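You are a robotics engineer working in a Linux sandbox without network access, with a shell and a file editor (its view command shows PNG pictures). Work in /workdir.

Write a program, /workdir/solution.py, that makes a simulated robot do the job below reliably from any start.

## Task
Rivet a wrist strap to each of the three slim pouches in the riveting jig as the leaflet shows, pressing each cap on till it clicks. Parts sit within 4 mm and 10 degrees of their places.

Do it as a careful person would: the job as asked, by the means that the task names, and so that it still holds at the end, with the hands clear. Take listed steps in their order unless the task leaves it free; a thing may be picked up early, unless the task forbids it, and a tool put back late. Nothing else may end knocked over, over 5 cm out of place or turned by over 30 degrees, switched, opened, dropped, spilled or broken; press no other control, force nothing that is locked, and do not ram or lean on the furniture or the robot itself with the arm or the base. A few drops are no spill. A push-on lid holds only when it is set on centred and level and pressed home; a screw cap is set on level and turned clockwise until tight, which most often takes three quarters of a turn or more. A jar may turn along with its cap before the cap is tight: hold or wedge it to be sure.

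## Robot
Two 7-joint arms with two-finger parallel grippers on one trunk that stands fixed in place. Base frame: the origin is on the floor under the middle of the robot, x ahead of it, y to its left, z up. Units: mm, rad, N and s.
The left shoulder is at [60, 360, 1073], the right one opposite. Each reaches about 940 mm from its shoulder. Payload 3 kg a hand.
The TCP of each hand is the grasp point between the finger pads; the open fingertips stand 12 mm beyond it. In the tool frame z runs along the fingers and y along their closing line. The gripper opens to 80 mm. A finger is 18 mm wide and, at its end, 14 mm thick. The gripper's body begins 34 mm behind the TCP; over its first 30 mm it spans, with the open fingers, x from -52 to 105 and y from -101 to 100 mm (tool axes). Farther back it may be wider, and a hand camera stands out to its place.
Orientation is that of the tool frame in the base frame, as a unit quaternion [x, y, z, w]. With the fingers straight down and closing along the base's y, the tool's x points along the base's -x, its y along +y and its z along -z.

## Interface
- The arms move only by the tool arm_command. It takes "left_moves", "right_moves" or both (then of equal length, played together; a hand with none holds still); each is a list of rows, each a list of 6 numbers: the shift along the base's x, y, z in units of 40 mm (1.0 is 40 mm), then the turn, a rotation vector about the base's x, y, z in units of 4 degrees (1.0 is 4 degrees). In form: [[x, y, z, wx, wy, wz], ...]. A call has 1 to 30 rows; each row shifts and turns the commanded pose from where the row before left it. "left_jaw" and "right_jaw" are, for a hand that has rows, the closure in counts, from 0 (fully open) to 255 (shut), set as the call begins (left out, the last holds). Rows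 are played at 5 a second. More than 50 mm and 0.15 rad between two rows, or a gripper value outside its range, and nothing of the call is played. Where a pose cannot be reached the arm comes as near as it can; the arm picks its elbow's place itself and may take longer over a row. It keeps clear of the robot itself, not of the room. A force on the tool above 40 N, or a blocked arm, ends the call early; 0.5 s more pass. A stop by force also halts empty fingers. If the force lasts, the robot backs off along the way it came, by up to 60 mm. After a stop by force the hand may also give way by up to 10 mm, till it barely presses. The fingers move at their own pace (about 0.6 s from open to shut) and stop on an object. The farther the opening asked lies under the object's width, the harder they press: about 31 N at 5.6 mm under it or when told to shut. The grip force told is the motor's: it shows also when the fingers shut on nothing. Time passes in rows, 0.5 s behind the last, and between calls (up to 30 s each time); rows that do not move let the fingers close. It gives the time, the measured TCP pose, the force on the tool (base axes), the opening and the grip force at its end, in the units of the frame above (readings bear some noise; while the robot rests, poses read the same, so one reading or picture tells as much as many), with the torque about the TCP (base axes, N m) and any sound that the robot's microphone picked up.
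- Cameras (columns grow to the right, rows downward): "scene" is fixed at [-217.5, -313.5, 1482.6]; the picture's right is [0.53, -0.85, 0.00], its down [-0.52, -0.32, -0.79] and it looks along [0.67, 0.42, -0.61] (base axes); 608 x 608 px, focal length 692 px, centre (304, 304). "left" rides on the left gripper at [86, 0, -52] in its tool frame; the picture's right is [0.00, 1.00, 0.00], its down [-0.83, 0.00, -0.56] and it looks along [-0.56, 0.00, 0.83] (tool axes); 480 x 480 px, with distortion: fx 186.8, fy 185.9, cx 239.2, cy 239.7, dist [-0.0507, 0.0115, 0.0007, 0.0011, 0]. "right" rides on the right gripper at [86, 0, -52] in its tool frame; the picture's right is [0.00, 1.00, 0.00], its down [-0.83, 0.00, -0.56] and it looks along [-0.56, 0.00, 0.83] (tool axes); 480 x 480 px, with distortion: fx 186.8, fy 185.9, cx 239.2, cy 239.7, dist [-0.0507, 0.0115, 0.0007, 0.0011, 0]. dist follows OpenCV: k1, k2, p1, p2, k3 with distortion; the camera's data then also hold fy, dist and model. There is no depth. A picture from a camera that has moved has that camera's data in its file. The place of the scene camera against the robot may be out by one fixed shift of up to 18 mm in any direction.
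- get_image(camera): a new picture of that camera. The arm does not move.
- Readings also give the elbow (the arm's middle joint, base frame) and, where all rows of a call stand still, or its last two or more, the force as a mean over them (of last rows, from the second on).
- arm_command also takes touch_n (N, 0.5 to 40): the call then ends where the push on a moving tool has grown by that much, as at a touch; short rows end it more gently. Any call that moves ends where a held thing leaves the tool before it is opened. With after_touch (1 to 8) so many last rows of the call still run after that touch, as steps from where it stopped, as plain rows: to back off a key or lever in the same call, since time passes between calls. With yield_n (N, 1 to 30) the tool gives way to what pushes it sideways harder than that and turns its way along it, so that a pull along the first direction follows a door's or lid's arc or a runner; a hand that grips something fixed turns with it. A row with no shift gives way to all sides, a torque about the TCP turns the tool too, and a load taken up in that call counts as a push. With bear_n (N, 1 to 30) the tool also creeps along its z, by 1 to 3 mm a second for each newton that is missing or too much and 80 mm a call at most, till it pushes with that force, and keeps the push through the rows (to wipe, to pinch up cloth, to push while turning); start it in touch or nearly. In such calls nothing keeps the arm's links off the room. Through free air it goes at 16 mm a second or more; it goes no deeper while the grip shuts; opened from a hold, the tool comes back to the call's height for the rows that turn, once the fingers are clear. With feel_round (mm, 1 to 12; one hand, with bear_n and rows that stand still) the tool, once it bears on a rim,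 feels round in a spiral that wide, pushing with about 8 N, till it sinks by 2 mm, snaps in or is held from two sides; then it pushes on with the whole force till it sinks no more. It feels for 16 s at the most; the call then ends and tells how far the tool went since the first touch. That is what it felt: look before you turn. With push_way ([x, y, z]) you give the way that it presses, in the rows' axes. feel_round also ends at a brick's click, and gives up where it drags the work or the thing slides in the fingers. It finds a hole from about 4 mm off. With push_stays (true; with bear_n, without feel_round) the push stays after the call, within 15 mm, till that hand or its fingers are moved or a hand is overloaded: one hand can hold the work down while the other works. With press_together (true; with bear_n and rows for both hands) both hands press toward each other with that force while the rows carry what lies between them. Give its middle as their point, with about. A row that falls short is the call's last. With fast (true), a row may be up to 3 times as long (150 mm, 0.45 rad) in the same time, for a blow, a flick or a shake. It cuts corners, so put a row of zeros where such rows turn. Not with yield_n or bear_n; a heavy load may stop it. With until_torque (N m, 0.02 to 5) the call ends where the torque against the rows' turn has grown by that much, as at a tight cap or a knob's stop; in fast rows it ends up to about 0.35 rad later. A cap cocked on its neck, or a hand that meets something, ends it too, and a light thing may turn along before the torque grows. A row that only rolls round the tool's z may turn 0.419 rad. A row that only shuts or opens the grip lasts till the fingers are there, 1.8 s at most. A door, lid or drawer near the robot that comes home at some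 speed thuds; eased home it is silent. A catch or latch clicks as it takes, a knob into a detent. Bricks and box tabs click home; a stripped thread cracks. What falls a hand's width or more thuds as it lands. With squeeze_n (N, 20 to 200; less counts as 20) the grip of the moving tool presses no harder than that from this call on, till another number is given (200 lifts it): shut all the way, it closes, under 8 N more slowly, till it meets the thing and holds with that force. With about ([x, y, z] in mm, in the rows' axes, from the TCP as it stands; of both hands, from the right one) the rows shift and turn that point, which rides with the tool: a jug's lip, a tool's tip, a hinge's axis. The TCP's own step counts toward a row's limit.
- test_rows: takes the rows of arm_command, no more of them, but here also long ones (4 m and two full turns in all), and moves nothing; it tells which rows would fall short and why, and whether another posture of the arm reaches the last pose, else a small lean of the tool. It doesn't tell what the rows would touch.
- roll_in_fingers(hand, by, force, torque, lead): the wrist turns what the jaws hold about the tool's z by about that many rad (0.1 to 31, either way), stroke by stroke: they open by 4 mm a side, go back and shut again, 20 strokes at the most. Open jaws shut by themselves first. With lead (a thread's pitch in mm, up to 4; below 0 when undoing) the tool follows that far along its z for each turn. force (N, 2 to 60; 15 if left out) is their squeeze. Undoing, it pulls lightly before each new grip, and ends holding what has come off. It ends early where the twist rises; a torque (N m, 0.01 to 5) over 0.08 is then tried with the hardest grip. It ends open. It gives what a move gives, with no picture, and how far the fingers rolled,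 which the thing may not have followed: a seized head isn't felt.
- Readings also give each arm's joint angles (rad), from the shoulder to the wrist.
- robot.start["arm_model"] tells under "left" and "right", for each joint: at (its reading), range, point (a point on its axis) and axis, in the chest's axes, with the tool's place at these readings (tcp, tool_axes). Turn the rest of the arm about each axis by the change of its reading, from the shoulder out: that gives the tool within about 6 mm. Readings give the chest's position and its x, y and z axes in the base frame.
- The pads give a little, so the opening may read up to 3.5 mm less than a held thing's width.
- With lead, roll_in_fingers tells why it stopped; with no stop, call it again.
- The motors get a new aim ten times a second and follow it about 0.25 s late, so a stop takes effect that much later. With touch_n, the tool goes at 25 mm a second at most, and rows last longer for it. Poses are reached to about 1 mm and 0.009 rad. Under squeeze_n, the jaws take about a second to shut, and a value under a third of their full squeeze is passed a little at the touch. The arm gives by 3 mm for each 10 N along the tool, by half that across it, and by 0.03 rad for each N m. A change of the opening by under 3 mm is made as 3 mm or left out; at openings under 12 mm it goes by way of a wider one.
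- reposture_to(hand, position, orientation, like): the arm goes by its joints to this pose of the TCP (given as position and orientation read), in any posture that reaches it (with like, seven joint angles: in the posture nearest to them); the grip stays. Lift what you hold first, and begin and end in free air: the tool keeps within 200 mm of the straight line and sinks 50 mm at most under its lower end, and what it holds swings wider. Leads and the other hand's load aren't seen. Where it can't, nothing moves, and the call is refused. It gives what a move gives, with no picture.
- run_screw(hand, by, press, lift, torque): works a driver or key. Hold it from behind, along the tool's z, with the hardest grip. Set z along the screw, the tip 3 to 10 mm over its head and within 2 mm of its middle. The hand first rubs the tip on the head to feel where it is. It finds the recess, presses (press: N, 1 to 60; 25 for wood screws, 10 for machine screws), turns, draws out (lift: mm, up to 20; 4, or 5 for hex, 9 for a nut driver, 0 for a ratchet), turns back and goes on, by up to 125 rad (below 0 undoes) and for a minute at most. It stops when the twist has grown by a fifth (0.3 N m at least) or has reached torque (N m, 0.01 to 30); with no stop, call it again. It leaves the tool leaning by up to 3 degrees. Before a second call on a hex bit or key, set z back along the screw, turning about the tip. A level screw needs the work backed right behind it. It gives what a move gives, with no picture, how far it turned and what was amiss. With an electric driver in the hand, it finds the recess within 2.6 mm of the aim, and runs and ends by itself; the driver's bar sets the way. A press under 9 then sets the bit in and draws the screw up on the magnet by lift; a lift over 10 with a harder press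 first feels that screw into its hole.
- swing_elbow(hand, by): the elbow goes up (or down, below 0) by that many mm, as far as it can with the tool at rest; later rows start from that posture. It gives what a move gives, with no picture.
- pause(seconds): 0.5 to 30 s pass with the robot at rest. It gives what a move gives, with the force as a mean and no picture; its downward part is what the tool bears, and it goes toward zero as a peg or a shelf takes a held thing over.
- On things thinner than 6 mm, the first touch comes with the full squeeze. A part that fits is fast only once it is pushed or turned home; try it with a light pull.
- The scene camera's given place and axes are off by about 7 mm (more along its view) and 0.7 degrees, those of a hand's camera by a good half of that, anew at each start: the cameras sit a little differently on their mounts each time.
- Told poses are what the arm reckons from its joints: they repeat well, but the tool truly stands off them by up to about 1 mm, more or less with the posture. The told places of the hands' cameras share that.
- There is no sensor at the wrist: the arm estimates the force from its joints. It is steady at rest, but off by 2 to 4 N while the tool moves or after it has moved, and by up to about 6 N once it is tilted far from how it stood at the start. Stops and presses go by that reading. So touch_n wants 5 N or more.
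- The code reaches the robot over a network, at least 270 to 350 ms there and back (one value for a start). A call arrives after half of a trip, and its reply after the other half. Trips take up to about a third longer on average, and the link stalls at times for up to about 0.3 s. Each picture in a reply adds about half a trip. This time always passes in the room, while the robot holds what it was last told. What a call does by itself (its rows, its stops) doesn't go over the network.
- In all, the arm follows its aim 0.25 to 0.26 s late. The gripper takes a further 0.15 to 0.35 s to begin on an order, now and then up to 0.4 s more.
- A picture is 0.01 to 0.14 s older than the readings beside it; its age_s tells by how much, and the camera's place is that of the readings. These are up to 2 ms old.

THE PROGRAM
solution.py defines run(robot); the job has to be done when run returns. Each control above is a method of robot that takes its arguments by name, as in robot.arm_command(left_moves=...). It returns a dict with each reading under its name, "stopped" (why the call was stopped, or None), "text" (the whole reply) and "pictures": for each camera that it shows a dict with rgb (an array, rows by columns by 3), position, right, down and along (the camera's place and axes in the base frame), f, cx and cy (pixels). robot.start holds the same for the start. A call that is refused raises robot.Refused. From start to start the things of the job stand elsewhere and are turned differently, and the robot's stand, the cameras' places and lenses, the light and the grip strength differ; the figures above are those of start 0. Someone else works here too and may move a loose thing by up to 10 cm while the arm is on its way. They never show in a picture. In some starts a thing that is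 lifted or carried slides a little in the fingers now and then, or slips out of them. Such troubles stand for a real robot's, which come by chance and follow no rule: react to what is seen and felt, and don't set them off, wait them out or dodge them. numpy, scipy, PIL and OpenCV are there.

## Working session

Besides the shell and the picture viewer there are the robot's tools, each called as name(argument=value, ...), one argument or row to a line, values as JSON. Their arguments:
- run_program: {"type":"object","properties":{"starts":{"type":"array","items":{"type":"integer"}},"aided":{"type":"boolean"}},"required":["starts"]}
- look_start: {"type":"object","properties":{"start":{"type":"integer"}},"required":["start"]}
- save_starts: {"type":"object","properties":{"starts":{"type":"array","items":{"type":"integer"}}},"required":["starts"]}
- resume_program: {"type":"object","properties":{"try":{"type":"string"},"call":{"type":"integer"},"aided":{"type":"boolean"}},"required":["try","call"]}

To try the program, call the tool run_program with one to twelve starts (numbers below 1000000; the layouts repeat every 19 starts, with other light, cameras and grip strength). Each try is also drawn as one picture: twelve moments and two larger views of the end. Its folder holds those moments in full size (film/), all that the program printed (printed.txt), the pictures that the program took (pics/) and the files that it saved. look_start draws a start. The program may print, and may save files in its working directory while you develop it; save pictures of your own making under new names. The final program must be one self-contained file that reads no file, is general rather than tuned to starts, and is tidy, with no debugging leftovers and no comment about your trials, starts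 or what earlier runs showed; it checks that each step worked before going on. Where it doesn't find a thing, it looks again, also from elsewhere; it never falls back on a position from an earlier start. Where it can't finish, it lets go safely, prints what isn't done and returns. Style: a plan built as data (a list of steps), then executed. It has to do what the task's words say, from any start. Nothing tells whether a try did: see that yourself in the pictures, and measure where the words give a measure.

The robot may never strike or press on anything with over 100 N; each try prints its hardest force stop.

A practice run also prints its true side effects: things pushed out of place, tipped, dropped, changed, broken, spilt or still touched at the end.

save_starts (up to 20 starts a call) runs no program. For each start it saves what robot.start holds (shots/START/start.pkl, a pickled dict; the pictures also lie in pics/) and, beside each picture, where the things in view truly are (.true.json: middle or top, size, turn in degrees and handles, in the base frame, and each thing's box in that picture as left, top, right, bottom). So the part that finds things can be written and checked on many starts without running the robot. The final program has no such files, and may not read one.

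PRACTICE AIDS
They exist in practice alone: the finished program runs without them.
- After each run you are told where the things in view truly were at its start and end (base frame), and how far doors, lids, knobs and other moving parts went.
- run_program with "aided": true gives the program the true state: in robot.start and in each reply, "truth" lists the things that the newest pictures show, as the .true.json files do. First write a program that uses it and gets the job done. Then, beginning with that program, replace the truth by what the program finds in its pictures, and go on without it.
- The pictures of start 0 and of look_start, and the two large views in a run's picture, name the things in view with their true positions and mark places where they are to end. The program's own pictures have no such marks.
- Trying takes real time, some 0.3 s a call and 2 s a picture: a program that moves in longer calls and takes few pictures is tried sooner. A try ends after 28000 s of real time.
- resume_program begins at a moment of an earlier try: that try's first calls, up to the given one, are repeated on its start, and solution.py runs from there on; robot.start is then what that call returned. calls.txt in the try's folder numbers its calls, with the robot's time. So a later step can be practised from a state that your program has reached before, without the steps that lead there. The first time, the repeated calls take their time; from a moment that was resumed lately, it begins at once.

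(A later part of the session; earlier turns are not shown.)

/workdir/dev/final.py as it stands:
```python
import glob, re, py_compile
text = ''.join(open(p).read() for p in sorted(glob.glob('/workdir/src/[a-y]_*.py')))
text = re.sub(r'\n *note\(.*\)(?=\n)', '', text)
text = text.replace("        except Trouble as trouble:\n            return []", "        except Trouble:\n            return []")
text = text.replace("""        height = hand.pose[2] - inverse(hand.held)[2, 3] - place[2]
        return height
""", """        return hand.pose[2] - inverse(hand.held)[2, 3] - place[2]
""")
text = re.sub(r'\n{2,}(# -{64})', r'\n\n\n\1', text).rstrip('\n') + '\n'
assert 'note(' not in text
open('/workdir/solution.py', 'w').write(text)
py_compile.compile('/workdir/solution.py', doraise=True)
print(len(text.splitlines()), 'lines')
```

run_program(
  starts=[2,4,7,10,12,14,16,18],
  aided=true,
)

```text
start 2: the program ran to its end; ended at 442 s after 229 calls; force stops 0; side effects: none; picture: runs/046_start2/film.png
truly, at the start (base frame, mm): rivet post middle [442.0, -161.0, 744.0], turned -148.0 degrees; slim pouch middle [590.0, 348.0, 751.0], turned -163.0 degrees; short strap tab middle [353.0, -239.0, 763.0], turned -165.0 degrees; rivet post middle [594.0, -279.0, 747.0], turned 172.0 degrees; slim pouch middle [369.0, 343.0, 751.0], turned -6.0 degrees; short strap tab middle [366.0, -287.0, 763.0], turned -165.0 degrees; rivet post middle [326.0, -212.0, 756.0], turned -74.0 degrees; slim pouch middle [431.0, 510.0, 751.0], turned 172.0 degrees; short strap tab middle [380.0, -336.0, 763.0], turned -165.0 degrees; rivet cap middle [467.0, -208.0, 763.0], turned -75.0 degrees; rivet cap middle [480.0, -256.0, 763.0], turned -75.0 degrees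; rivet cap middle [494.0, -304.0, 763.0], turned -75.0 degrees; strap leaflet middle [635.0, 65.0, 888.0], turned -90.0 degrees; rivet board middle [421.0, -272.0, 751.0], turned -75.0 degrees; riveting jig middle [465.0, 65.0, 754.0], turned -90.0 degrees; short wrist strap middle [293.0, -359.0, 751.0]
truly, at the end (base frame, mm): rivet post middle [420.0, -30.0, 764.0], turned 139.0 degrees; slim pouch middle [590.0, 348.0, 751.0], turned -163.0 degrees; short strap tab middle [353.0, -239.0, 763.0], turned -165.0 degrees; rivet post middle [420.0, 65.0, 764.0], turned 176.0 degrees; slim pouch middle [369.0, 343.0, 751.0], turned -6.0 degrees; short strap tab middle [366.0, -287.0, 763.0], turned -165.0 degrees; rivet post middle [420.0, 160.0, 764.0], turned -12.0 degrees; short strap tab middle [380.0, -336.0, 763.0], turned -165.0 degrees; rivet cap middle [467.0, -208.0, 763.0], turned -75.0 degrees; rivet cap middle [480.0, -256.0, 763.0], turned -75.0 degrees; rivet cap middle [494.0, -304.0, 763.0], turned -75.0 degrees; riveting jig middle [465.0, 65.0, 754.0], turned -90.0 degrees; strap leaflet middle [635.0, 65.0, 888.0], turned -90.0 degrees; rivet board middle [421.0, -272.0, 751.0], turned -75.0 degrees; short wrist strap middle [267.0, -263.0, 750.0]; short wrist strap middle [280.0, -311.0, 751.0]
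post let go 63 ([401.0, 118.0, 757.0], 0) [420. 159. 757.]
fitted 84 ([420.0, 160.0, 764.0], 0)
post let go 94 ([450.0, 37.0, 754.0], 109) [420.  64. 757.]
fitted 139 ([420.0, 65.0, 764.0], 0)
post let go 164 ([428.0, -26.0, 762.0], 97) [420. -31. 757.]
fitted 230 ([420.0, -30.0, 764.0], 0)
[230] All three straps are riveted.
calls 230 pictures 69 sim None real 333

start 4: the program ran to its end; ended at 631 s after 327 calls; force stops 0; side effects: none; picture: runs/046_start4/film.png
truly, at the start (base frame, mm): rivet post middle [381.0, -365.0, 747.0], turned 15.0 degrees; slim pouch middle [427.0, 288.0, 751.0], turned 172.0 degrees; short strap tab middle [375.0, -200.0, 763.0], turned -175.0 degrees; rivet post middle [443.0, -122.0, 747.0], turned -104.0 degrees; slim pouch middle [589.0, 402.0, 751.0], turned 171.0 degrees; short strap tab middle [379.0, -250.0, 763.0], turned -175.0 degrees; rivet post middle [543.0, -179.0, 744.0], turned 109.0 degrees; slim pouch middle [354.0, 504.0, 751.0], turned 176.0 degrees; short strap tab middle [384.0, -300.0, 763.0], turned -175.0 degrees; rivet cap middle [493.0, -189.0, 763.0], turned -85.0 degrees; rivet cap middle [497.0, -239.0, 763.0], turned -85.0 degrees; rivet cap middle [502.0, -289.0, 763.0], turned -85.0 degrees; strap leaflet middle [635.0, 65.0, 888.0], turned -90.0 degrees; riveting jig middle [465.0, 65.0, 754.0], turned -90.0 degrees; short wrist strap middle [295.0, -308.0, 751.0]; rivet board middle [435.0, -245.0, 751.0], turned -85.0 degrees
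truly, at the end (base frame, mm): rivet post middle [420.0, 66.0, 764.0], turned -109.0 degrees; slim pouch middle [427.0, 288.0, 751.0], turned 172.0 degrees; short strap tab middle [375.0, -200.0, 763.0], turned -175.0 degrees; rivet post middle [420.0, 160.0, 764.0], turned -75.0 degrees; short strap tab middle [379.0, -250.0, 763.0], turned -175.0 degrees; rivet post middle [420.0, -30.0, 764.0], turned -10.0 degrees; slim pouch middle [354.0, 504.0, 751.0], turned 176.0 degrees; short strap tab middle [384.0, -300.0, 763.0], turned -175.0 degrees; rivet cap middle [493.0, -189.0, 763.0], turned -85.0 degrees; rivet cap middle [497.0, -239.0, 763.0], turned -85.0 degrees; rivet cap middle [502.0, -289.0, 763.0], turned -85.0 degrees; riveting jig middle [465.0, 65.0, 754.0], turned -90.0 degrees; rivet board middle [435.0, -245.0, 751.0], turned -85.0 degrees; strap leaflet middle [635.0, 65.0, 888.0], turned -90.0 degrees; short wrist strap middle [286.0, -208.0, 751.0]; short wrist strap middle [290.0, -258.0, 751.0]
post let go 116 ([397.0, 121.0, 757.0], 0) [420. 161. 757.]
fitted 184 ([420.0, 160.0, 764.0], 0)
post let go 211 ([447.0, 55.0, 754.0], 109) [420.  66. 757.]
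fitted 257 ([420.0, 66.0, 764.0], 0)
post let go 307 ([420.0, -30.0, 765.0], 36) [420. -29. 757.]
fitted 328 ([420.0, -30.0, 764.0], 0)
[328] All three straps are riveted.
calls 328 pictures 109 sim None real 449

start 7: the program ran to its end; ended at 445 s after 244 calls; force stops 0; side effects: none; picture: runs/046_start7/film.png
truly, at the start (base frame, mm): rivet post middle [592.0, -141.0, 747.0], turned 173.0 degrees; slim pouch middle [504.0, 277.0, 751.0], turned -175.0 degrees; short strap tab middle [491.0, -219.0, 763.0], turned 178.0 degrees; rivet post middle [533.0, -121.0, 747.0], turned 120.0 degrees; slim pouch middle [427.0, 499.0, 751.0], turned 111.0 degrees; short strap tab middle [489.0, -269.0, 763.0], turned 178.0 degrees; rivet post middle [572.0, -245.0, 756.0], turned -145.0 degrees; slim pouch middle [640.0, 518.0, 751.0], turned 151.0 degrees; short strap tab middle [487.0, -319.0, 763.0], turned 178.0 degrees; rivet cap middle [609.0, -223.0, 763.0], turned -92.0 degrees; rivet cap middle [607.0, -273.0, 763.0], turned -92.0 degrees; rivet cap middle [606.0, -323.0, 763.0], turned -92.0 degrees; strap leaflet middle [685.0, 65.0, 888.0], turned -90.0 degrees; riveting jig middle [515.0, 65.0, 754.0], turned -90.0 degrees; rivet board middle [545.0, -271.0, 751.0], turned -92.0 degrees; short wrist strap middle [398.0, -316.0, 751.0]
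truly, at the end (base frame, mm): rivet post middle [470.0, -30.0, 764.0], turned 161.0 degrees; slim pouch middle [504.0, 277.0, 751.0], turned -175.0 degrees; short strap tab middle [491.0, -219.0, 763.0], turned 178.0 degrees; rivet post middle [470.0, 65.0, 764.0], turned -129.0 degrees; slim pouch middle [427.0, 499.0, 751.0], turned 111.0 degrees; short strap tab middle [489.0, -269.0, 763.0], turned 178.0 degrees; rivet post middle [470.0, 160.0, 764.0], turned -139.0 degrees; slim pouch middle [640.0, 518.0, 751.0], turned 151.0 degrees; short strap tab middle [487.0, -319.0, 763.0], turned 178.0 degrees; rivet cap middle [609.0, -223.0, 763.0], turned -92.0 degrees; rivet cap middle [607.0, -273.0, 763.0], turned -92.0 degrees; rivet cap middle [606.0, -323.0, 763.0], turned -92.0 degrees; riveting jig middle [515.0, 65.0, 754.0], turned -90.0 degrees; short wrist strap middle [401.0, -216.0, 751.0]; strap leaflet middle [685.0, 65.0, 888.0], turned -90.0 degrees; short wrist strap middle [400.0, -266.0, 751.0]
post let go 53 ([477.0, 161.0, 762.0], 96) [469. 161. 757.]
fitted 99 ([470.0, 160.0, 764.0], 0)
post let go 135 ([470.0, 65.0, 765.0], 25) [470.  66. 757.]
[155] fit it: the fingers did not get the post
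fitted 177 ([470.0, 65.0, 764.0], 0)
post let go 201 ([456.0, -5.0, 754.0], 109) [471. -29. 757.]
fitted 245 ([470.0, -30.0, 764.0], 0)
[245] All three straps are riveted.
calls 245 pictures 73 sim None real 332

start 10: the program ran to its end; ended at 296 s after 157 calls; force stops 0; side effects: none; picture: runs/046_start10/film.png
truly, at the start (base frame, mm): rivet post middle [417.0, -228.0, 747.0], turned 27.0 degrees; slim pouch middle [489.0, 389.0, 751.0], turned -4.0 degrees; short strap tab middle [571.0, -119.0, 763.0], turned 168.0 degrees; rivet post middle [550.0, -16.0, 747.0], turned 148.0 degrees; slim pouch middle [477.0, 511.0, 751.0], turned -167.0 degrees; short strap tab middle [560.0, -168.0, 763.0], turned 168.0 degrees; rivet post middle [712.0, -163.0, 756.0], turned -92.0 degrees; slim pouch middle [679.0, 549.0, 751.0], turned 69.0 degrees; short strap tab middle [549.0, -217.0, 763.0], turned 168.0 degrees; rivet cap middle [686.0, -144.0, 763.0], turned -102.0 degrees; rivet cap middle [676.0, -193.0, 763.0], turned -102.0 degrees; rivet cap middle [665.0, -242.0, 763.0], turned -102.0 degrees; riveting jig middle [565.0, 165.0, 754.0], turned -90.0 degrees; strap leaflet middle [734.0, 165.0, 888.0], turned -90.0 degrees; rivet board middle [615.0, -180.0, 751.0], turned -102.0 degrees; short wrist strap middle [462.0, -198.0, 751.0]
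truly, at the end (base frame, mm): rivet post middle [520.0, 70.0, 764.0], turned 10.0 degrees; slim pouch middle [489.0, 389.0, 751.0], turned -4.0 degrees; short strap tab middle [571.0, -119.0, 763.0], turned 168.0 degrees; rivet post middle [520.0, 260.0, 764.0], turned 144.0 degrees; slim pouch middle [477.0, 511.0, 751.0], turned -167.0 degrees; short strap tab middle [560.0, -168.0, 763.0], turned 168.0 degrees; rivet post middle [520.0, 165.0, 764.0], turned -130.0 degrees; slim pouch middle [679.0, 549.0, 751.0], turned 69.0 degrees; short strap tab middle [549.0, -216.0, 763.0], turned 169.0 degrees; rivet cap middle [686.0, -144.0, 763.0], turned -102.0 degrees; rivet cap middle [676.0, -193.0, 763.0], turned -102.0 degrees; rivet cap middle [665.0, -242.0, 763.0], turned -102.0 degrees; riveting jig middle [565.0, 165.0, 754.0], turned -90.0 degrees; short wrist strap middle [483.0, -100.0, 751.0]; strap leaflet middle [734.0, 165.0, 888.0], turned -90.0 degrees; short wrist strap middle [473.0, -149.0, 751.0]
post let go 74 ([558.0, 243.0, 757.0], 0) [518. 260. 757.]
fitted 95 ([520.0, 260.0, 764.0], 0)
post let go 105 ([559.0, 181.0, 757.0], 0) [519. 165. 757.]
fitted 127 ([520.0, 165.0, 764.0], 0)
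post let go 136 ([502.0, 105.0, 757.0], 0) [519.  70. 757.]
fitted 158 ([520.0, 70.0, 764.0], 0)
[158] All three straps are riveted.
calls 158 pictures 53 sim None real 236

start 12: the program ran to its end; ended at 499 s after 277 calls; force stops 0; side effects: none; picture: runs/046_start12/film.png
truly, at the start (base frame, mm): rivet post middle [557.0, -193.0, 747.0], turned 4.0 degrees; slim pouch middle [528.0, 446.0, 751.0], turned -176.0 degrees; short strap tab middle [404.0, -29.0, 763.0], turned -163.0 degrees; rivet post middle [410.0, -229.0, 747.0], turned 139.0 degrees; slim pouch middle [533.0, 548.0, 751.0], turned -164.0 degrees; short strap tab middle [419.0, -77.0, 763.0], turned -163.0 degrees; rivet post middle [460.0, 6.0, 756.0], turned 159.0 degrees; slim pouch middle [593.0, 691.0, 751.0], turned -139.0 degrees; short strap tab middle [434.0, -124.0, 763.0], turned -163.0 degrees; rivet cap middle [518.0, 6.0, 763.0], turned -73.0 degrees; rivet cap middle [532.0, -42.0, 763.0], turned -73.0 degrees; rivet cap middle [547.0, -90.0, 763.0], turned -73.0 degrees; strap leaflet middle [685.0, 215.0, 888.0], turned -90.0 degrees; riveting jig middle [515.0, 215.0, 754.0], turned -90.0 degrees; short wrist strap middle [348.0, -151.0, 751.0]; rivet board middle [473.0, -60.0, 751.0], turned -73.0 degrees
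truly, at the end (base frame, mm): slim pouch middle [528.0, 446.0, 751.0], turned -176.0 degrees; short strap tab middle [404.0, -29.0, 763.0], turned -163.0 degrees; rivet post middle [470.0, 215.0, 764.0], turned 131.0 degrees; slim pouch middle [533.0, 548.0, 751.0], turned -164.0 degrees; short strap tab middle [419.0, -77.0, 763.0], turned -163.0 degrees; rivet post middle [470.0, 120.0, 764.0], turned -48.0 degrees; slim pouch middle [593.0, 691.0, 751.0], turned -139.0 degrees; short strap tab middle [434.0, -124.0, 763.0], turned -163.0 degrees; rivet cap middle [518.0, 6.0, 763.0], turned -73.0 degrees; rivet cap middle [532.0, -42.0, 763.0], turned -73.0 degrees; rivet cap middle [547.0, -90.0, 763.0], turned -73.0 degrees; riveting jig middle [515.0, 215.0, 754.0], turned -90.0 degrees; rivet board middle [473.0, -60.0, 751.0], turned -73.0 degrees; strap leaflet middle [685.0, 215.0, 888.0], turned -90.0 degrees; short wrist strap middle [319.0, -55.0, 750.0]; short wrist strap middle [333.0, -103.0, 751.0]
post let go 63 ([463.0, 305.0, 762.0], 97) [469. 310. 757.]
fitted 107 ([470.0, 310.0, 764.0], 0)
post let go 116 ([470.0, 215.0, 765.0], 35) [469. 215. 757.]
fitted 196 ([470.0, 215.0, 764.0], 0)
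[218] drop a post: the post slipped out of the fingers
post let go 257 ([508.0, 154.0, 757.0], 0) [469. 120. 757.]
fitted 278 ([470.0, 120.0, 764.0], 0)
[278] All three straps are riveted.
calls 278 pictures 71 sim None real 382

start 14: the program ran to its end; ended at 443 s after 228 calls; force stops 0; side effects: none; picture: runs/046_start14/film.png
truly, at the start (base frame, mm): rivet post middle [646.0, -184.0, 747.0], turned -153.0 degrees; slim pouch middle [410.0, 338.0, 751.0], turned -170.0 degrees; short strap tab middle [389.0, -173.0, 763.0], turned 180.0 degrees; rivet post middle [478.0, -254.0, 756.0], turned 6.0 degrees; slim pouch middle [563.0, 436.0, 751.0], turned -4.0 degrees; short strap tab middle [389.0, -223.0, 763.0], turned 180.0 degrees; rivet post middle [611.0, -226.0, 747.0], turned 158.0 degrees; slim pouch middle [385.0, 611.0, 751.0], turned 18.0 degrees; short strap tab middle [389.0, -273.0, 763.0], turned 180.0 degrees; rivet cap middle [508.0, -174.0, 763.0], turned -90.0 degrees; rivet cap middle [507.0, -224.0, 763.0], turned -90.0 degrees; rivet cap middle [507.0, -274.0, 763.0], turned -90.0 degrees; strap leaflet middle [634.0, 115.0, 888.0], turned -90.0 degrees; riveting jig middle [465.0, 115.0, 754.0], turned -90.0 degrees; rivet board middle [445.0, -224.0, 751.0], turned -90.0 degrees; short wrist strap middle [300.0, -173.0, 751.0]
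truly, at the end (base frame, mm): rivet post middle [420.0, 20.0, 764.0], turned 47.0 degrees; slim pouch middle [410.0, 338.0, 751.0], turned -170.0 degrees; short strap tab middle [389.0, -173.0, 763.0], turned 180.0 degrees; rivet post middle [420.0, 210.0, 764.0], turned -135.0 degrees; slim pouch middle [563.0, 436.0, 751.0], turned -4.0 degrees; short strap tab middle [389.0, -223.0, 763.0], turned 180.0 degrees; rivet post middle [420.0, 115.0, 764.0], turned 140.0 degrees; slim pouch middle [385.0, 611.0, 751.0], turned 18.0 degrees; short strap tab middle [389.0, -273.0, 763.0], turned 180.0 degrees; rivet cap middle [508.0, -174.0, 763.0], turned -90.0 degrees; rivet cap middle [507.0, -224.0, 763.0], turned -90.0 degrees; rivet cap middle [507.0, -274.0, 763.0], turned -90.0 degrees; riveting jig middle [465.0, 115.0, 754.0], turned -90.0 degrees; strap leaflet middle [634.0, 115.0, 888.0], turned -90.0 degrees; short wrist strap middle [300.0, -173.0, 751.0]; rivet board middle [445.0, -224.0, 751.0], turned -90.0 degrees
post let go 54 ([422.0, 185.0, 754.0], 109) [419. 211. 757.]
fitted 102 ([420.0, 210.0, 764.0], 0)
post let go 112 ([420.0, 115.0, 765.0], 48) [420. 116. 757.]
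fitted 157 ([420.0, 115.0, 764.0], 0)
post let go 183 ([446.0, 30.0, 754.0], 109) [420.  21. 757.]
fitted 229 ([420.0, 20.0, 764.0], 0)
[229] All three straps are riveted.
calls 229 pictures 69 sim None real 331

start 16: the program ran to its end; ended at 369 s after 191 calls; force stops 0; side effects: none; picture: runs/046_start16/film.png
truly, at the start (base frame, mm): rivet post middle [554.0, -28.0, 747.0], turned 43.0 degrees; slim pouch middle [402.0, 446.0, 751.0], turned -180.0 degrees; short strap tab middle [345.0, -10.0, 763.0], turned -173.0 degrees; rivet post middle [626.0, -167.0, 747.0], turned 106.0 degrees; slim pouch middle [491.0, 532.0, 751.0], turned 168.0 degrees; short strap tab middle [351.0, -60.0, 763.0], turned -173.0 degrees; rivet post middle [555.0, -170.0, 747.0], turned 74.0 degrees; slim pouch middle [532.0, 678.0, 751.0], turned 19.0 degrees; short strap tab middle [357.0, -110.0, 763.0], turned -173.0 degrees; rivet cap middle [463.0, 4.0, 763.0], turned -83.0 degrees; rivet cap middle [469.0, -45.0, 763.0], turned -83.0 degrees; rivet cap middle [475.0, -95.0, 763.0], turned -83.0 degrees; strap leaflet middle [635.0, 215.0, 888.0], turned -90.0 degrees; riveting jig middle [465.0, 215.0, 754.0], turned -90.0 degrees; rivet board middle [407.0, -53.0, 751.0], turned -83.0 degrees; short wrist strap middle [269.0, -120.0, 750.0]
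truly, at the end (base frame, mm): slim pouch middle [402.0, 446.0, 751.0], turned -180.0 degrees; short strap tab middle [345.0, -10.0, 763.0], turned -173.0 degrees; rivet post middle [420.0, 120.0, 764.0], turned 138.0 degrees; slim pouch middle [491.0, 532.0, 751.0], turned 168.0 degrees; short strap tab middle [351.0, -60.0, 763.0], turned -173.0 degrees; rivet post middle [420.0, 215.0, 764.0], turned -70.0 degrees; slim pouch middle [532.0, 678.0, 751.0], turned 19.0 degrees; short strap tab middle [357.0, -110.0, 763.0], turned -173.0 degrees; rivet cap middle [463.0, 4.0, 763.0], turned -83.0 degrees; rivet cap middle [469.0, -45.0, 763.0], turned -83.0 degrees; rivet cap middle [475.0, -95.0, 763.0], turned -83.0 degrees; riveting jig middle [465.0, 215.0, 754.0], turned -90.0 degrees; rivet board middle [407.0, -53.0, 751.0], turned -83.0 degrees; strap leaflet middle [635.0, 215.0, 888.0], turned -90.0 degrees; short wrist strap middle [257.0, -21.0, 749.0]; short wrist strap middle [263.0, -71.0, 750.0]
post let go 59 ([450.0, 321.0, 754.0], 109) [419. 310. 757.]
fitted 101 ([420.0, 310.0, 764.0], 0)
post let go 110 ([445.0, 208.0, 757.0], 0) [419. 215. 757.]
fitted 144 ([420.0, 215.0, 764.0], 0)
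post let go 170 ([420.0, 120.0, 764.0], 0) [420. 120. 757.]
fitted 192 ([420.0, 120.0, 764.0], 0)
[192] All three straps are riveted.
calls 192 pictures 53 sim None real 281

start 18: the program ran to its end; ended at 367 s after 194 calls; force stops 0; side effects: none; picture: runs/046_start18/film.png
truly, at the start (base frame, mm): rivet post middle [732.0, -26.0, 747.0], turned -34.0 degrees; slim pouch middle [495.0, 490.0, 751.0], turned 174.0 degrees; short strap tab middle [480.0, -5.0, 763.0], turned 175.0 degrees; rivet post middle [623.0, -91.0, 756.0], turned 2.0 degrees; slim pouch middle [462.0, 601.0, 751.0], turned 171.0 degrees; short strap tab middle [476.0, -55.0, 763.0], turned 175.0 degrees; rivet post middle [601.0, 81.0, 747.0], turned -34.0 degrees; slim pouch middle [590.0, 768.0, 751.0], turned 69.0 degrees; short strap tab middle [472.0, -105.0, 763.0], turned 175.0 degrees; rivet cap middle [598.0, -15.0, 763.0], turned -95.0 degrees; rivet cap middle [594.0, -65.0, 763.0], turned -95.0 degrees; rivet cap middle [590.0, -114.0, 763.0], turned -95.0 degrees; strap leaflet middle [735.0, 265.0, 888.0], turned -90.0 degrees; riveting jig middle [565.0, 265.0, 754.0], turned -90.0 degrees; rivet board middle [533.0, -59.0, 751.0], turned -95.0 degrees; short wrist strap middle [383.0, -97.0, 751.0]
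truly, at the end (base frame, mm): rivet post middle [520.0, 170.0, 764.0], turned -19.0 degrees; slim pouch middle [495.0, 490.0, 751.0], turned 174.0 degrees; short strap tab middle [480.0, -5.0, 763.0], turned 175.0 degrees; rivet post middle [520.0, 265.0, 764.0], turned -28.0 degrees; slim pouch middle [462.0, 601.0, 751.0], turned 171.0 degrees; short strap tab middle [476.0, -55.0, 763.0], turned 175.0 degrees; rivet post middle [520.0, 360.0, 764.0], turned 40.0 degrees; slim pouch middle [590.0, 768.0, 751.0], turned 69.0 degrees; short strap tab middle [472.0, -105.0, 763.0], turned 175.0 degrees; rivet cap middle [598.0, -15.0, 763.0], turned -95.0 degrees; rivet cap middle [594.0, -65.0, 763.0], turned -95.0 degrees; rivet cap middle [590.0, -114.0, 763.0], turned -95.0 degrees; riveting jig middle [565.0, 265.0, 754.0], turned -90.0 degrees; short wrist strap middle [391.0, 2.0, 751.0]; strap leaflet middle [735.0, 265.0, 888.0], turned -90.0 degrees; rivet board middle [533.0, -59.0, 751.0], turned -95.0 degrees
[59] drop a post: a post was no longer where it had been
post let go 75 ([537.0, 339.0, 754.0], 109) [519. 360. 757.]
fitted 119 ([520.0, 360.0, 764.0], 0)
post let go 127 ([563.0, 238.0, 757.0], 0) [519. 265. 757.]
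fitted 148 ([520.0, 265.0, 764.0], 0)
post let go 173 ([520.0, 170.0, 764.0], 0) [519. 170. 757.]
fitted 195 ([520.0, 170.0, 764.0], 0)
[195] All three straps are riveted.
calls 195 pictures 63 sim None real 283
```

```bash
cd /workdir; cp -r src tmp/src_v46; python dev/final.py; cp solution.py tmp/final_v46.py; python -m pyflakes solution.py 2>&1 | head; grep -n "open(\|pickle\|truth\|note(\|say(" solution.py | head; awk 'length>150' solution.py | wc -l; sed -n 95,470p solution.py
```

```text
2180 lines
python3.13: No module named pyflakes
0
NOMINAL_MOUNT = frame((86.3, 0, -52.0), turn(0, -34.2, 0) @ turn(0, 0, 90))
FINGERTIP = 12.0
FINGER_HULLS = (
    [(x, y, z) for y in (-0.3, 14.6) for x, z in ((9.3, 9.9), (4, 12.3), (-6, 12.3), (-9.3, 8), (-9.3, -6), (9.3, -6))],
    [(x, y, z) for x in (-10.5, 10.5) for y, z in ((7.5, -5), (17, -5), (14, -40), (34, -28))],
)
HAND_BODY = (11.0, 0.0, -34.0)
BLUR = 1.1


class View:
    """A hand camera's picture. `mount` is the camera's frame in the tool's."""

    def __init__(self, picture, mount, opening):
        u, _, vt = np.linalg.svd(np.stack([picture['right'], picture['down'], picture['along']], 1))
        self.tool = frame(picture['position'], u @ vt) @ inverse(NOMINAL_MOUNT)
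        self.mount = mount
        self.opening = opening
        self.focal = np.array([picture['f'], picture.get('fy', picture['f'])], float)
        self.centre = np.array([picture['cx'], picture['cy']], float)
        self.dist = [float(d) for d in picture.get('dist', np.zeros(5))]
        self.rgb = np.asarray(picture['rgb'], np.float32)
        self.smooth, self.blurred = (cv2.GaussianBlur(self.rgb, (0, 0), blur) for blur in (0.7, BLUR))
        self.hidden = self.gripper_mask()

    @property
    def camera(self):
        return self.tool @ self.mount

    def pixels(self, points):
        """Where points in the camera's frame show."""
        depth = np.maximum(points[..., 2], 1.0)
        x, y = np.clip(points[..., 0] / depth, -3, 3), np.clip(points[..., 1] / depth, -3, 3)
        k1, k2, p1, p2, k3 = self.dist
        r = x * x + y * y
        gain = 1 + r * (k1 + r * (k2 + r * k3))
        bent = np.stack([x * gain + 2 * p1 * x * y + p2 * (r + 2 * x * x),
                         y * gain + 2 * p2 * x * y + p1 * (r + 2 * y * y)], -1)
        return bent * self.focal + self.centre

    def project(self, points):
        return self.pixels(apply(inverse(self.camera), points))

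    def cover(self, hulls):
        """Mask of the pixels that these convex things take up."""
        mask = np.zeros(self.rgb.shape[:2], np.uint8)
        for hull in hulls:
            seen = apply(inverse(self.camera), hull)
            if (np.hypot(seen[:, 0], seen[:, 1]) < 2.5 * seen[:, 2]).all():
                cv2.fillConvexPoly(mask, cv2.convexHull(np.round(self.pixels(seen) * 8).astype(np.int32)), 1, shift=3)
        return cv2.dilate(mask, np.ones((3, 3), np.uint8))

    def gripper_mask(self):
        mask = self.cover(apply(self.tool, (np.array(hull) + (0, self.opening / 2, 0)) * (1, side, 1))
                          for hull in FINGER_HULLS for side in (1, -1))
        mask[int(self.project(apply(self.tool, HAND_BODY))[1]) - 7:] = 1
        return mask

    def without(self, solid):
        """The same view with the boxes of a solid left out of it."""
        view = copy.copy(self)
        view.hidden = self.hidden | self.cover(apply(middle, corners(-half, half)) for middle, half in solid)
        return view

    def shows(self, uv, past_gripper=True):
        rows, columns = self.hidden.shape
        inside = (uv[..., 0] > 3) & (uv[..., 0] < columns - 4) & (uv[..., 1] > 3) & (uv[..., 1] < rows - 4)
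        if not past_gripper:
            return inside
        u = np.clip(np.round(uv[..., 0]), 0, columns - 1).astype(int)
        v = np.clip(np.round(uv[..., 1]), 0, rows - 1).astype(int)
        return inside & (self.hidden[v, u] == 0)


def sample(image, uv, method=cv2.INTER_LINEAR):
    uv = uv.astype(np.float32)
    return cv2.remap(image, uv[..., 0], uv[..., 1], method, borderMode=cv2.BORDER_REPLICATE)


# ---------------------------------------------------------------- outlines
# An outline is an array with a row for each point on a thing's edges: the
# point, the edge's direction and the kind of step in colour. Seen from the
# camera, the thing lies to the left of the direction.

DARKER, ANY, BRIGHTER = -1, 0, 1


def line(a, b, kind, step=1.5):
    a, b = np.array(a, float), np.array(b, float)
    count = max(1, int(round(np.linalg.norm(b - a) / step)))
    points = a + (np.arange(count)[:, None] + 0.5) / count * (b - a)
    return np.c_[points, np.tile(unit(b - a), (count, 1)), np.full(count, kind)]


def polyline(points, z, kind, step=1.5):
    return np.vstack([line((*a, z), (*b, z), kind, step) for a, b in zip(points, points[1:])])


def circle(centre, radius, kind, count=32):
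    angle = (np.arange(count) + 0.5) * 2 * np.pi / count
    out = np.c_[np.cos(angle), np.sin(angle), np.zeros(count)]
    return np.c_[np.array(centre) + radius * out, -out[:, 1], out[:, 0], out[:, 2], np.full(count, kind)]


def facing(outline, eye):
    """For level edges: the cosine between the way out of the thing and the way to the eye."""
    out = np.c_[outline[:, 4], -outline[:, 3], np.zeros(len(outline))]
    return (out * unit(eye - outline[:, :3])).sum(1)


def mirrored(outline):
    return np.vstack([outline, outline * (1, -1, 1, -1, 1, -1, 1)])


def finger_outline(opening):
    one = np.vstack([
        line((9, 9.45, -4.5), (9, 9.45, 7.5), DARKER, 0.8),
        line((9, 14.3, -4.5), (9, 14.3, 7.0), BRIGHTER, 1.2),
        line((9, 8.0, 9.7), (9, 2.0, 9.7), DARKER, 0.6),
        line((-7, 8.0, -6.05), (7, 8.0, -6.05), DARKER, 1.2),
        line((-9, 1.2, -5.5), (-9, 7.0, -5.5), DARKER, 0.6),
    ])
    one[:, 1] += opening / 2
    return mirrored(one)


# ---------------------------------------------------------------- fitting

Sight = namedtuple('Sight', 'view shape place past_gripper', defaults=(True,))
Sight.__doc__ = """One thing in one picture. place(x) gives the thing's frame in the camera's
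for the unknowns x; shape(eye) gives its outline as seen from a point in its own frame."""
Fit = namedtuple('Fit', 'x support')


def trace(view, outline, placed):
    """Pixels of the outline and their outward normals, for one frame or a stack of frames."""
    axes = np.swapaxes(placed[..., :3, :3], -1, -2)
    points = outline[:, :3] @ axes + placed[..., None, :3, 3]
    uv = view.pixels(points)
    along = unit(view.pixels(points + 0.2 * outline[:, 3:6] @ axes) - uv)
    return uv, np.stack([-along[..., 1], along[..., 0]], -1)


def contrast(inside, outside, kind):
    """Strength of the step between two colours, against their brightness."""
    step = inside - outside
    light = step.mean(-1)
    tint = np.linalg.norm(step - light[..., None], axis=-1)
    return np.where(kind == ANY, np.hypot(light, 1.5 * tint), light * kind)


def find_edges(view, uv, normals, kind, reach):
    """For each point the offset along its normal to the best edge, and the edge's strength."""
    offsets = span(-reach - 0.75, reach + 0.75, 0.25)
    profile = sample(view.smooth, uv[:, None] + offsets[:, None] * normals[:, None], cv2.INTER_CUBIC)
    steps = contrast(profile[:, :-4], profile[:, 4:], kind[:, None])
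    offsets = offsets[2:-2]
    middle = steps[:, 1:-1]
    peaks = np.where((middle >= steps[:, :-2]) & (middle >= steps[:, 2:]), middle, 0)
    best = (peaks * np.exp(-0.7 * (offsets[1:-1] / reach) ** 2)).argmax(1)
    rows = np.arange(len(uv))
    a, b, c = (steps[rows, best + k] for k in range(3))
    fine = np.clip(0.5 * (a - c) / np.minimum(a - 2 * b + c, -1e-6), -1, 1)
    strength = np.maximum(peaks[rows, best], 0) / (profile.mean((1, 2)) + 20)
    return offsets[best + 1] + 0.25 * fine, strength


def fit(sights, start, spread, reaches=(4, 3, 2, 1.5, 1.5)):
    """Move the unknowns till the outlines lie on the pictures' edges. `spread` is how far each
    may be off its start. Also gives for each sight the share of its outline that met an edge."""
    start, spread = np.array(start, float), np.array(spread, float)
    x = start.copy()
    support = []
    for reach in reaches:
        found = []
        for sight in sights:
            placed = sight.place(x)
            outline = sight.shape(inverse(placed)[:3, 3])
            uv, normals = trace(sight.view, outline, placed)
            keep = sight.view.shows(uv, sight.past_gripper)
            if keep.sum() < 6:
                found.append(None)
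                continue
            outline, uv, normals = outline[keep], uv[keep], normals[keep]
            offset, strength = find_edges(sight.view, uv, normals, outline[:, 6], reach)
            found.append((outline[:, :3], uv + offset[:, None] * normals, normals, np.clip(strength / 0.05, 0, 1) ** 2,
                          max(keep.sum(), 0.35 * len(keep))))
        live = [(sight, f) for sight, f in zip(sights, found) if f]
        if not live:
            return Fit(x, [0.0] * len(sights))

        def misses(values):
            return [((s.view.pixels(apply(s.place(values), f[0])) - f[1]) * f[2]).sum(1) for s, f in live]

        miss = np.concatenate(misses(x))
        slope = np.stack([np.concatenate(misses(x + 0.02 * e)) - miss for e in np.eye(len(x))], 1) / 0.02
        trust = np.concatenate([f[3] for _, f in live])
        change = np.zeros(len(x))
        for scale in (reach / 2, reach / 3, reach / 4, reach / 4):
            weight = trust / (1 + ((miss + slope @ change) / scale) ** 2) / 0.5 ** 2
            change = -np.linalg.solve(slope.T @ (weight[:, None] * slope) + np.diag(spread ** -2),
                                      slope.T @ (weight * miss) + (x - start) / spread ** 2)
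        x = x + change
        shares = iter(float(f[3] @ (np.abs(m) < 0.7) / f[4]) for m, (_, f) in zip(misses(x), live))
        support = [next(shares) if f else 0.0 for f in found]
    return Fit(x, support)


def scores(view, outline, placed, past_gripper=True):
    """How well the outline lies on edges, from 0 to 1, for each of a stack of frames."""
    result = []
    for first in range(0, len(placed), 2000):
        uv, normals = trace(view, outline, placed[first:first + 2000])
        inside, outside = sample(view.blurred, uv - BLUR * normals), sample(view.blurred, uv + BLUR * normals)
        step = contrast(inside, outside, outline[:, 6]) / ((inside + outside).mean(-1) / 2 + 20)
        seen = view.shows(uv, past_gripper)
        result.append((np.tanh(step / 0.12) * seen).sum(1) / np.maximum(seen.sum(1), 0.5 * len(outline)))
    return np.concatenate(result)


def shifted(base, shifts):
    """A stack of frames: `base` moved by each shift along the outer axes."""
    stack = np.tile(base, (len(shifts), 1, 1))
    stack[:, :3, 3] += shifts
    return stack


def grid(*ranges):
    return np.array(list(itertools.product(*ranges)), float)


def locate_fingers(view):
    """The camera's frame in the tool's, from the fingers in one picture."""
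    outline = finger_outline(view.opening)
    shifts = grid(span(-9.1, 9.1, 0.7), span(-9.1, 9.1, 0.7), span(-13, 19, 1.0))
    placed = shifted(inverse(NOMINAL_MOUNT), -shifts)
    shift = shifts[scores(view, outline, placed, past_gripper=False).argmax()]
    sight = Sight(view, lambda eye: outline, lambda x: inverse(NOMINAL_MOUNT @ nudge(x)), False)
    return fit([sight], (*shift, 0, 0, 0), (3, 3, 3, 0.3, 0.3, 0.3), (2.5, 2, 1.5, 1.5))


Found = namedtuple('Found', 'frame support')
FIXED = 1e-3
FLAT = (1.5, 1.5, FIXED, FIXED, FIXED, FIXED)
FLAT_TURNING = (1.5, 1.5, FIXED, FIXED, FIXED, 3)


def best_shift(views, shape, guess, shifts):
    """The guess moved by that shift which lays its outline best on the pictures' edges."""
    stack = shifted(guess, shifts)
    total = np.mean([scores(view, shape(apply(inverse(guess), view.camera[:3, 3])), inverse(view.camera) @ stack) for view in views], 0)
    return Found(stack[total.argmax()], float(total.max()))


def locate(views, shape, guess, spread, search=0.0, reaches=(3, 2, 1.5, 1.5)):
    """A thing's frame from its outline, starting at a guess that may be `search` off sideways.
    `spread` says how freely it shifts along and turns about its own axes."""
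    if search:
        steps = span(-search, search, 0.75)
        guess = best_shift(views, shape, guess, grid(steps, steps, [0])).frame
    sights = [Sight(view, shape, lambda x, seen=inverse(view.camera) @ guess: seen @ nudge(x)) for view in views]
    result = fit(sights, np.zeros(6), spread, reaches)
    return Found(guess @ nudge(result.x), float(np.mean(result.support)))


def ranked(candidates):
    return sorted(candidates, key=lambda found: -found.support)


# ---------------------------------------------------------------- the things
# Each has its own frame, with z up from its underside. The pouch and the tab
# have their origin at the hole; x points away from the robot when they lie in
# the jig.

TABLE_ABOUT = 740.0
LOW_THINGS_TOP = 34.0
TABLE_TOP = ((-220.0, 235.0), (-480.0, 720.0))
BOARD = (95.0, 85.0, 9.0)
BOARD_ROWS, TAB_X, TAB_Z, CAP_X, CAP_Z = (50.0, 0.0, -50.0), -33.5, 21.0, 62.3, 19.0
PLATE = (105.0, 150.0, 10.0)
ANVIL_X, ANVIL_YS, ANVIL_TOP, CUP_FLOOR = -45.8, (-95.0, 0.0, 95.0), 19.6, 16.8
POST_HEAD, POST_LENGTH = 3.0, 15.0
FLAP_LOW, FLAP_TOP = 9.5, 12.5
POUCH_LOW, POUCH_HIGH = (-12.6, -16.8, 0.0), (138.2, 38.7, 22.0)
POUCH_MIDDLE = (62.8, 10.95)
TAB_THICK, TAB_RING, TAB_STUD = 3.5, -24.7, -44.2
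CAP_RESTING, CAP_TOP, CAP_MIDDLE = 28.0, 7.3, np.array([0, 0, 3.4])
CAP_PROFILE = ((6.4, 0.0), (6.4, 4.8), (5.7, 6.0), (4.2, 6.8), (2.2, 7.2), (0.5, CAP_TOP))
HEAD_PROFILE = ((4.8, 0.0), (5.6, 0.8), (6.0, 1.8), (6.0, POST_HEAD))
PROFILES = {'post': (*HEAD_PROFILE, (2.0, POST_LENGTH)), 'cap': CAP_PROFILE}


def skirted(outline, eye, drop):
    """The outline of a slab: where a side faces the eye, its lower edge bounds the slab."""
    outline = outline.copy()
    outline[facing(outline, eye) > 0, 2] -= drop
    return outline


def jig_shape(eye):
    x, y, z = PLATE
    edges = polyline([(x, y), (-x, y), (-x, -y), (x, -y)], z, ANY, 6)
    parts = [edges[facing(edges, eye) < 0.3]]
    for y in ANVIL_YS:
        parts += [circle((ANVIL_X, y, ANVIL_TOP - 0.5), 10.1, BRIGHTER, 16),
                  circle((ANVIL_X, y, ANVIL_TOP), 6.35, DARKER, 24),
                  line((-82.85, y - 10, 23.3), (-82.85, y + 10, 23.3), ANY, 2.5)]
    return np.vstack(parts)


def anvil_shape(eye):
    return np.vstack([circle((0, 0, -0.5), 10.1, BRIGHTER, 16), circle((0, 0, 0), 6.35, DARKER, 32)])


def stem_shape(eye, low=POST_HEAD + 1):
    toward = unit(np.array([eye[0], eye[1], 0.0]))
    side = 2.0 * np.array([-toward[1], toward[0], 0.0])
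    top, bottom = np.array([0, 0, POST_LENGTH - 1.0]), np.array([0, 0, low])
    tip = circle((0, 0, POST_LENGTH - 0.5), 1.75, ANY, 16)
    if math.hypot(eye[0], eye[1]) < 0.3 * abs(eye[2]):
        return tip
    tip = tip[tip[:, :3] @ toward * eye[2] < 0]
    return np.vstack([line(side + bottom, side + top, ANY, 1.0), line(top - side, bottom - side, ANY, 1.0), tip])


def crosses(points, eye, radius, low, high):
    """Whether the lines from points to the eye pass through a cylinder about the z axis."""
    path = points[:, None] + span(0.5, 20, 0.5)[:, None] * unit(eye - points)[:, None]
    return ((np.hypot(path[..., 0], path[..., 1]) < radius) & (path[..., 2] > low) & (path[..., 2] < high)).any(1)


def turned(profile):
    """Points on a turned part with this profile of radii and heights."""
    angle = np.radians(span(0, 352.5, 7.5))
    return np.vstack([np.c_[radius * np.cos(angle), radius * np.sin(angle), np.full(len(angle), z)] for radius, z in profile])


def silhouette(profile, eye):
    """The outline of a convex turned part."""
    body, ahead = turned(profile), unit(-eye)
    right = unit(np.cross(ahead, (0.001, 0.002, 1)))
    rays = body - eye
    flat = np.c_[rays @ right, rays @ np.cross(right, ahead)] / (rays @ ahead)[:, None]
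    rim = body[cv2.convexHull(flat.astype(np.float32), returnPoints=False).ravel()]
    steps = np.roll(rim, -1, 0) - rim
    return np.c_[rim + steps / 2, unit(steps), np.full(len(rim), ANY)]


def head_shape(eye):
    """A post's head: its upper edge from above, else its silhouette and the flat under it."""
    rise = unit(eye)[2]
    head = circle((0, 0, POST_HEAD), 6.0, ANY, 36) if rise > 0.45 else silhouette(HEAD_PROFILE, eye)
    if rise < -0.3:
        head = np.vstack([head, circle((0, 0, 0), HEAD_PROFILE[0][0], ANY, 24)])
    return head[~crosses(head[:, :3], eye, 2.7, POST_HEAD, POST_LENGTH + 0.5)]


def post_shape(eye):
    stem = stem_shape(eye)
    return np.vstack([head_shape(eye), stem[~crosses(stem[:, :3], eye, 6.3, 0, POST_HEAD)]])


def lying_post_shape(eye):
    """The stem and the wall of the head, which shine; the head's faces mirror the table."""
    toward = unit(np.array([eye[0], eye[1], 0.0]))
    side = 2.0 * np.array([-toward[1], toward[0], 0.0])
    path = [sign * side + (0, 0, z) for sign, z in ((1, POST_HEAD + 1), (1, POST_LENGTH), (-1, POST_LENGTH), (-1, POST_HEAD + 1))]
    stem = np.vstack([line(a, b, BRIGHTER, 1.0) for a, b in zip(path, path[1:])])
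    wall = np.vstack([circle((0, 0, 0.5), 5.3, BRIGHTER, 36), circle((0, 0, POST_HEAD), 6.0, BRIGHTER, 36) * (1, 1, 1, -1, -1, -1, 1)])
    return np.vstack([wall[wall[:, :3] @ toward > 1.5], stem[~crosses(stem[:, :3], eye, 6.3, 0, POST_HEAD)]])


def board_shape(eye):
    x, y, z = BOARD
    edges = polyline([(-x, -y), (x, -y), (x, y), (-x, y), (-x, -y)], z, ANY, 5)
    return skirted(edges, eye, z)
```

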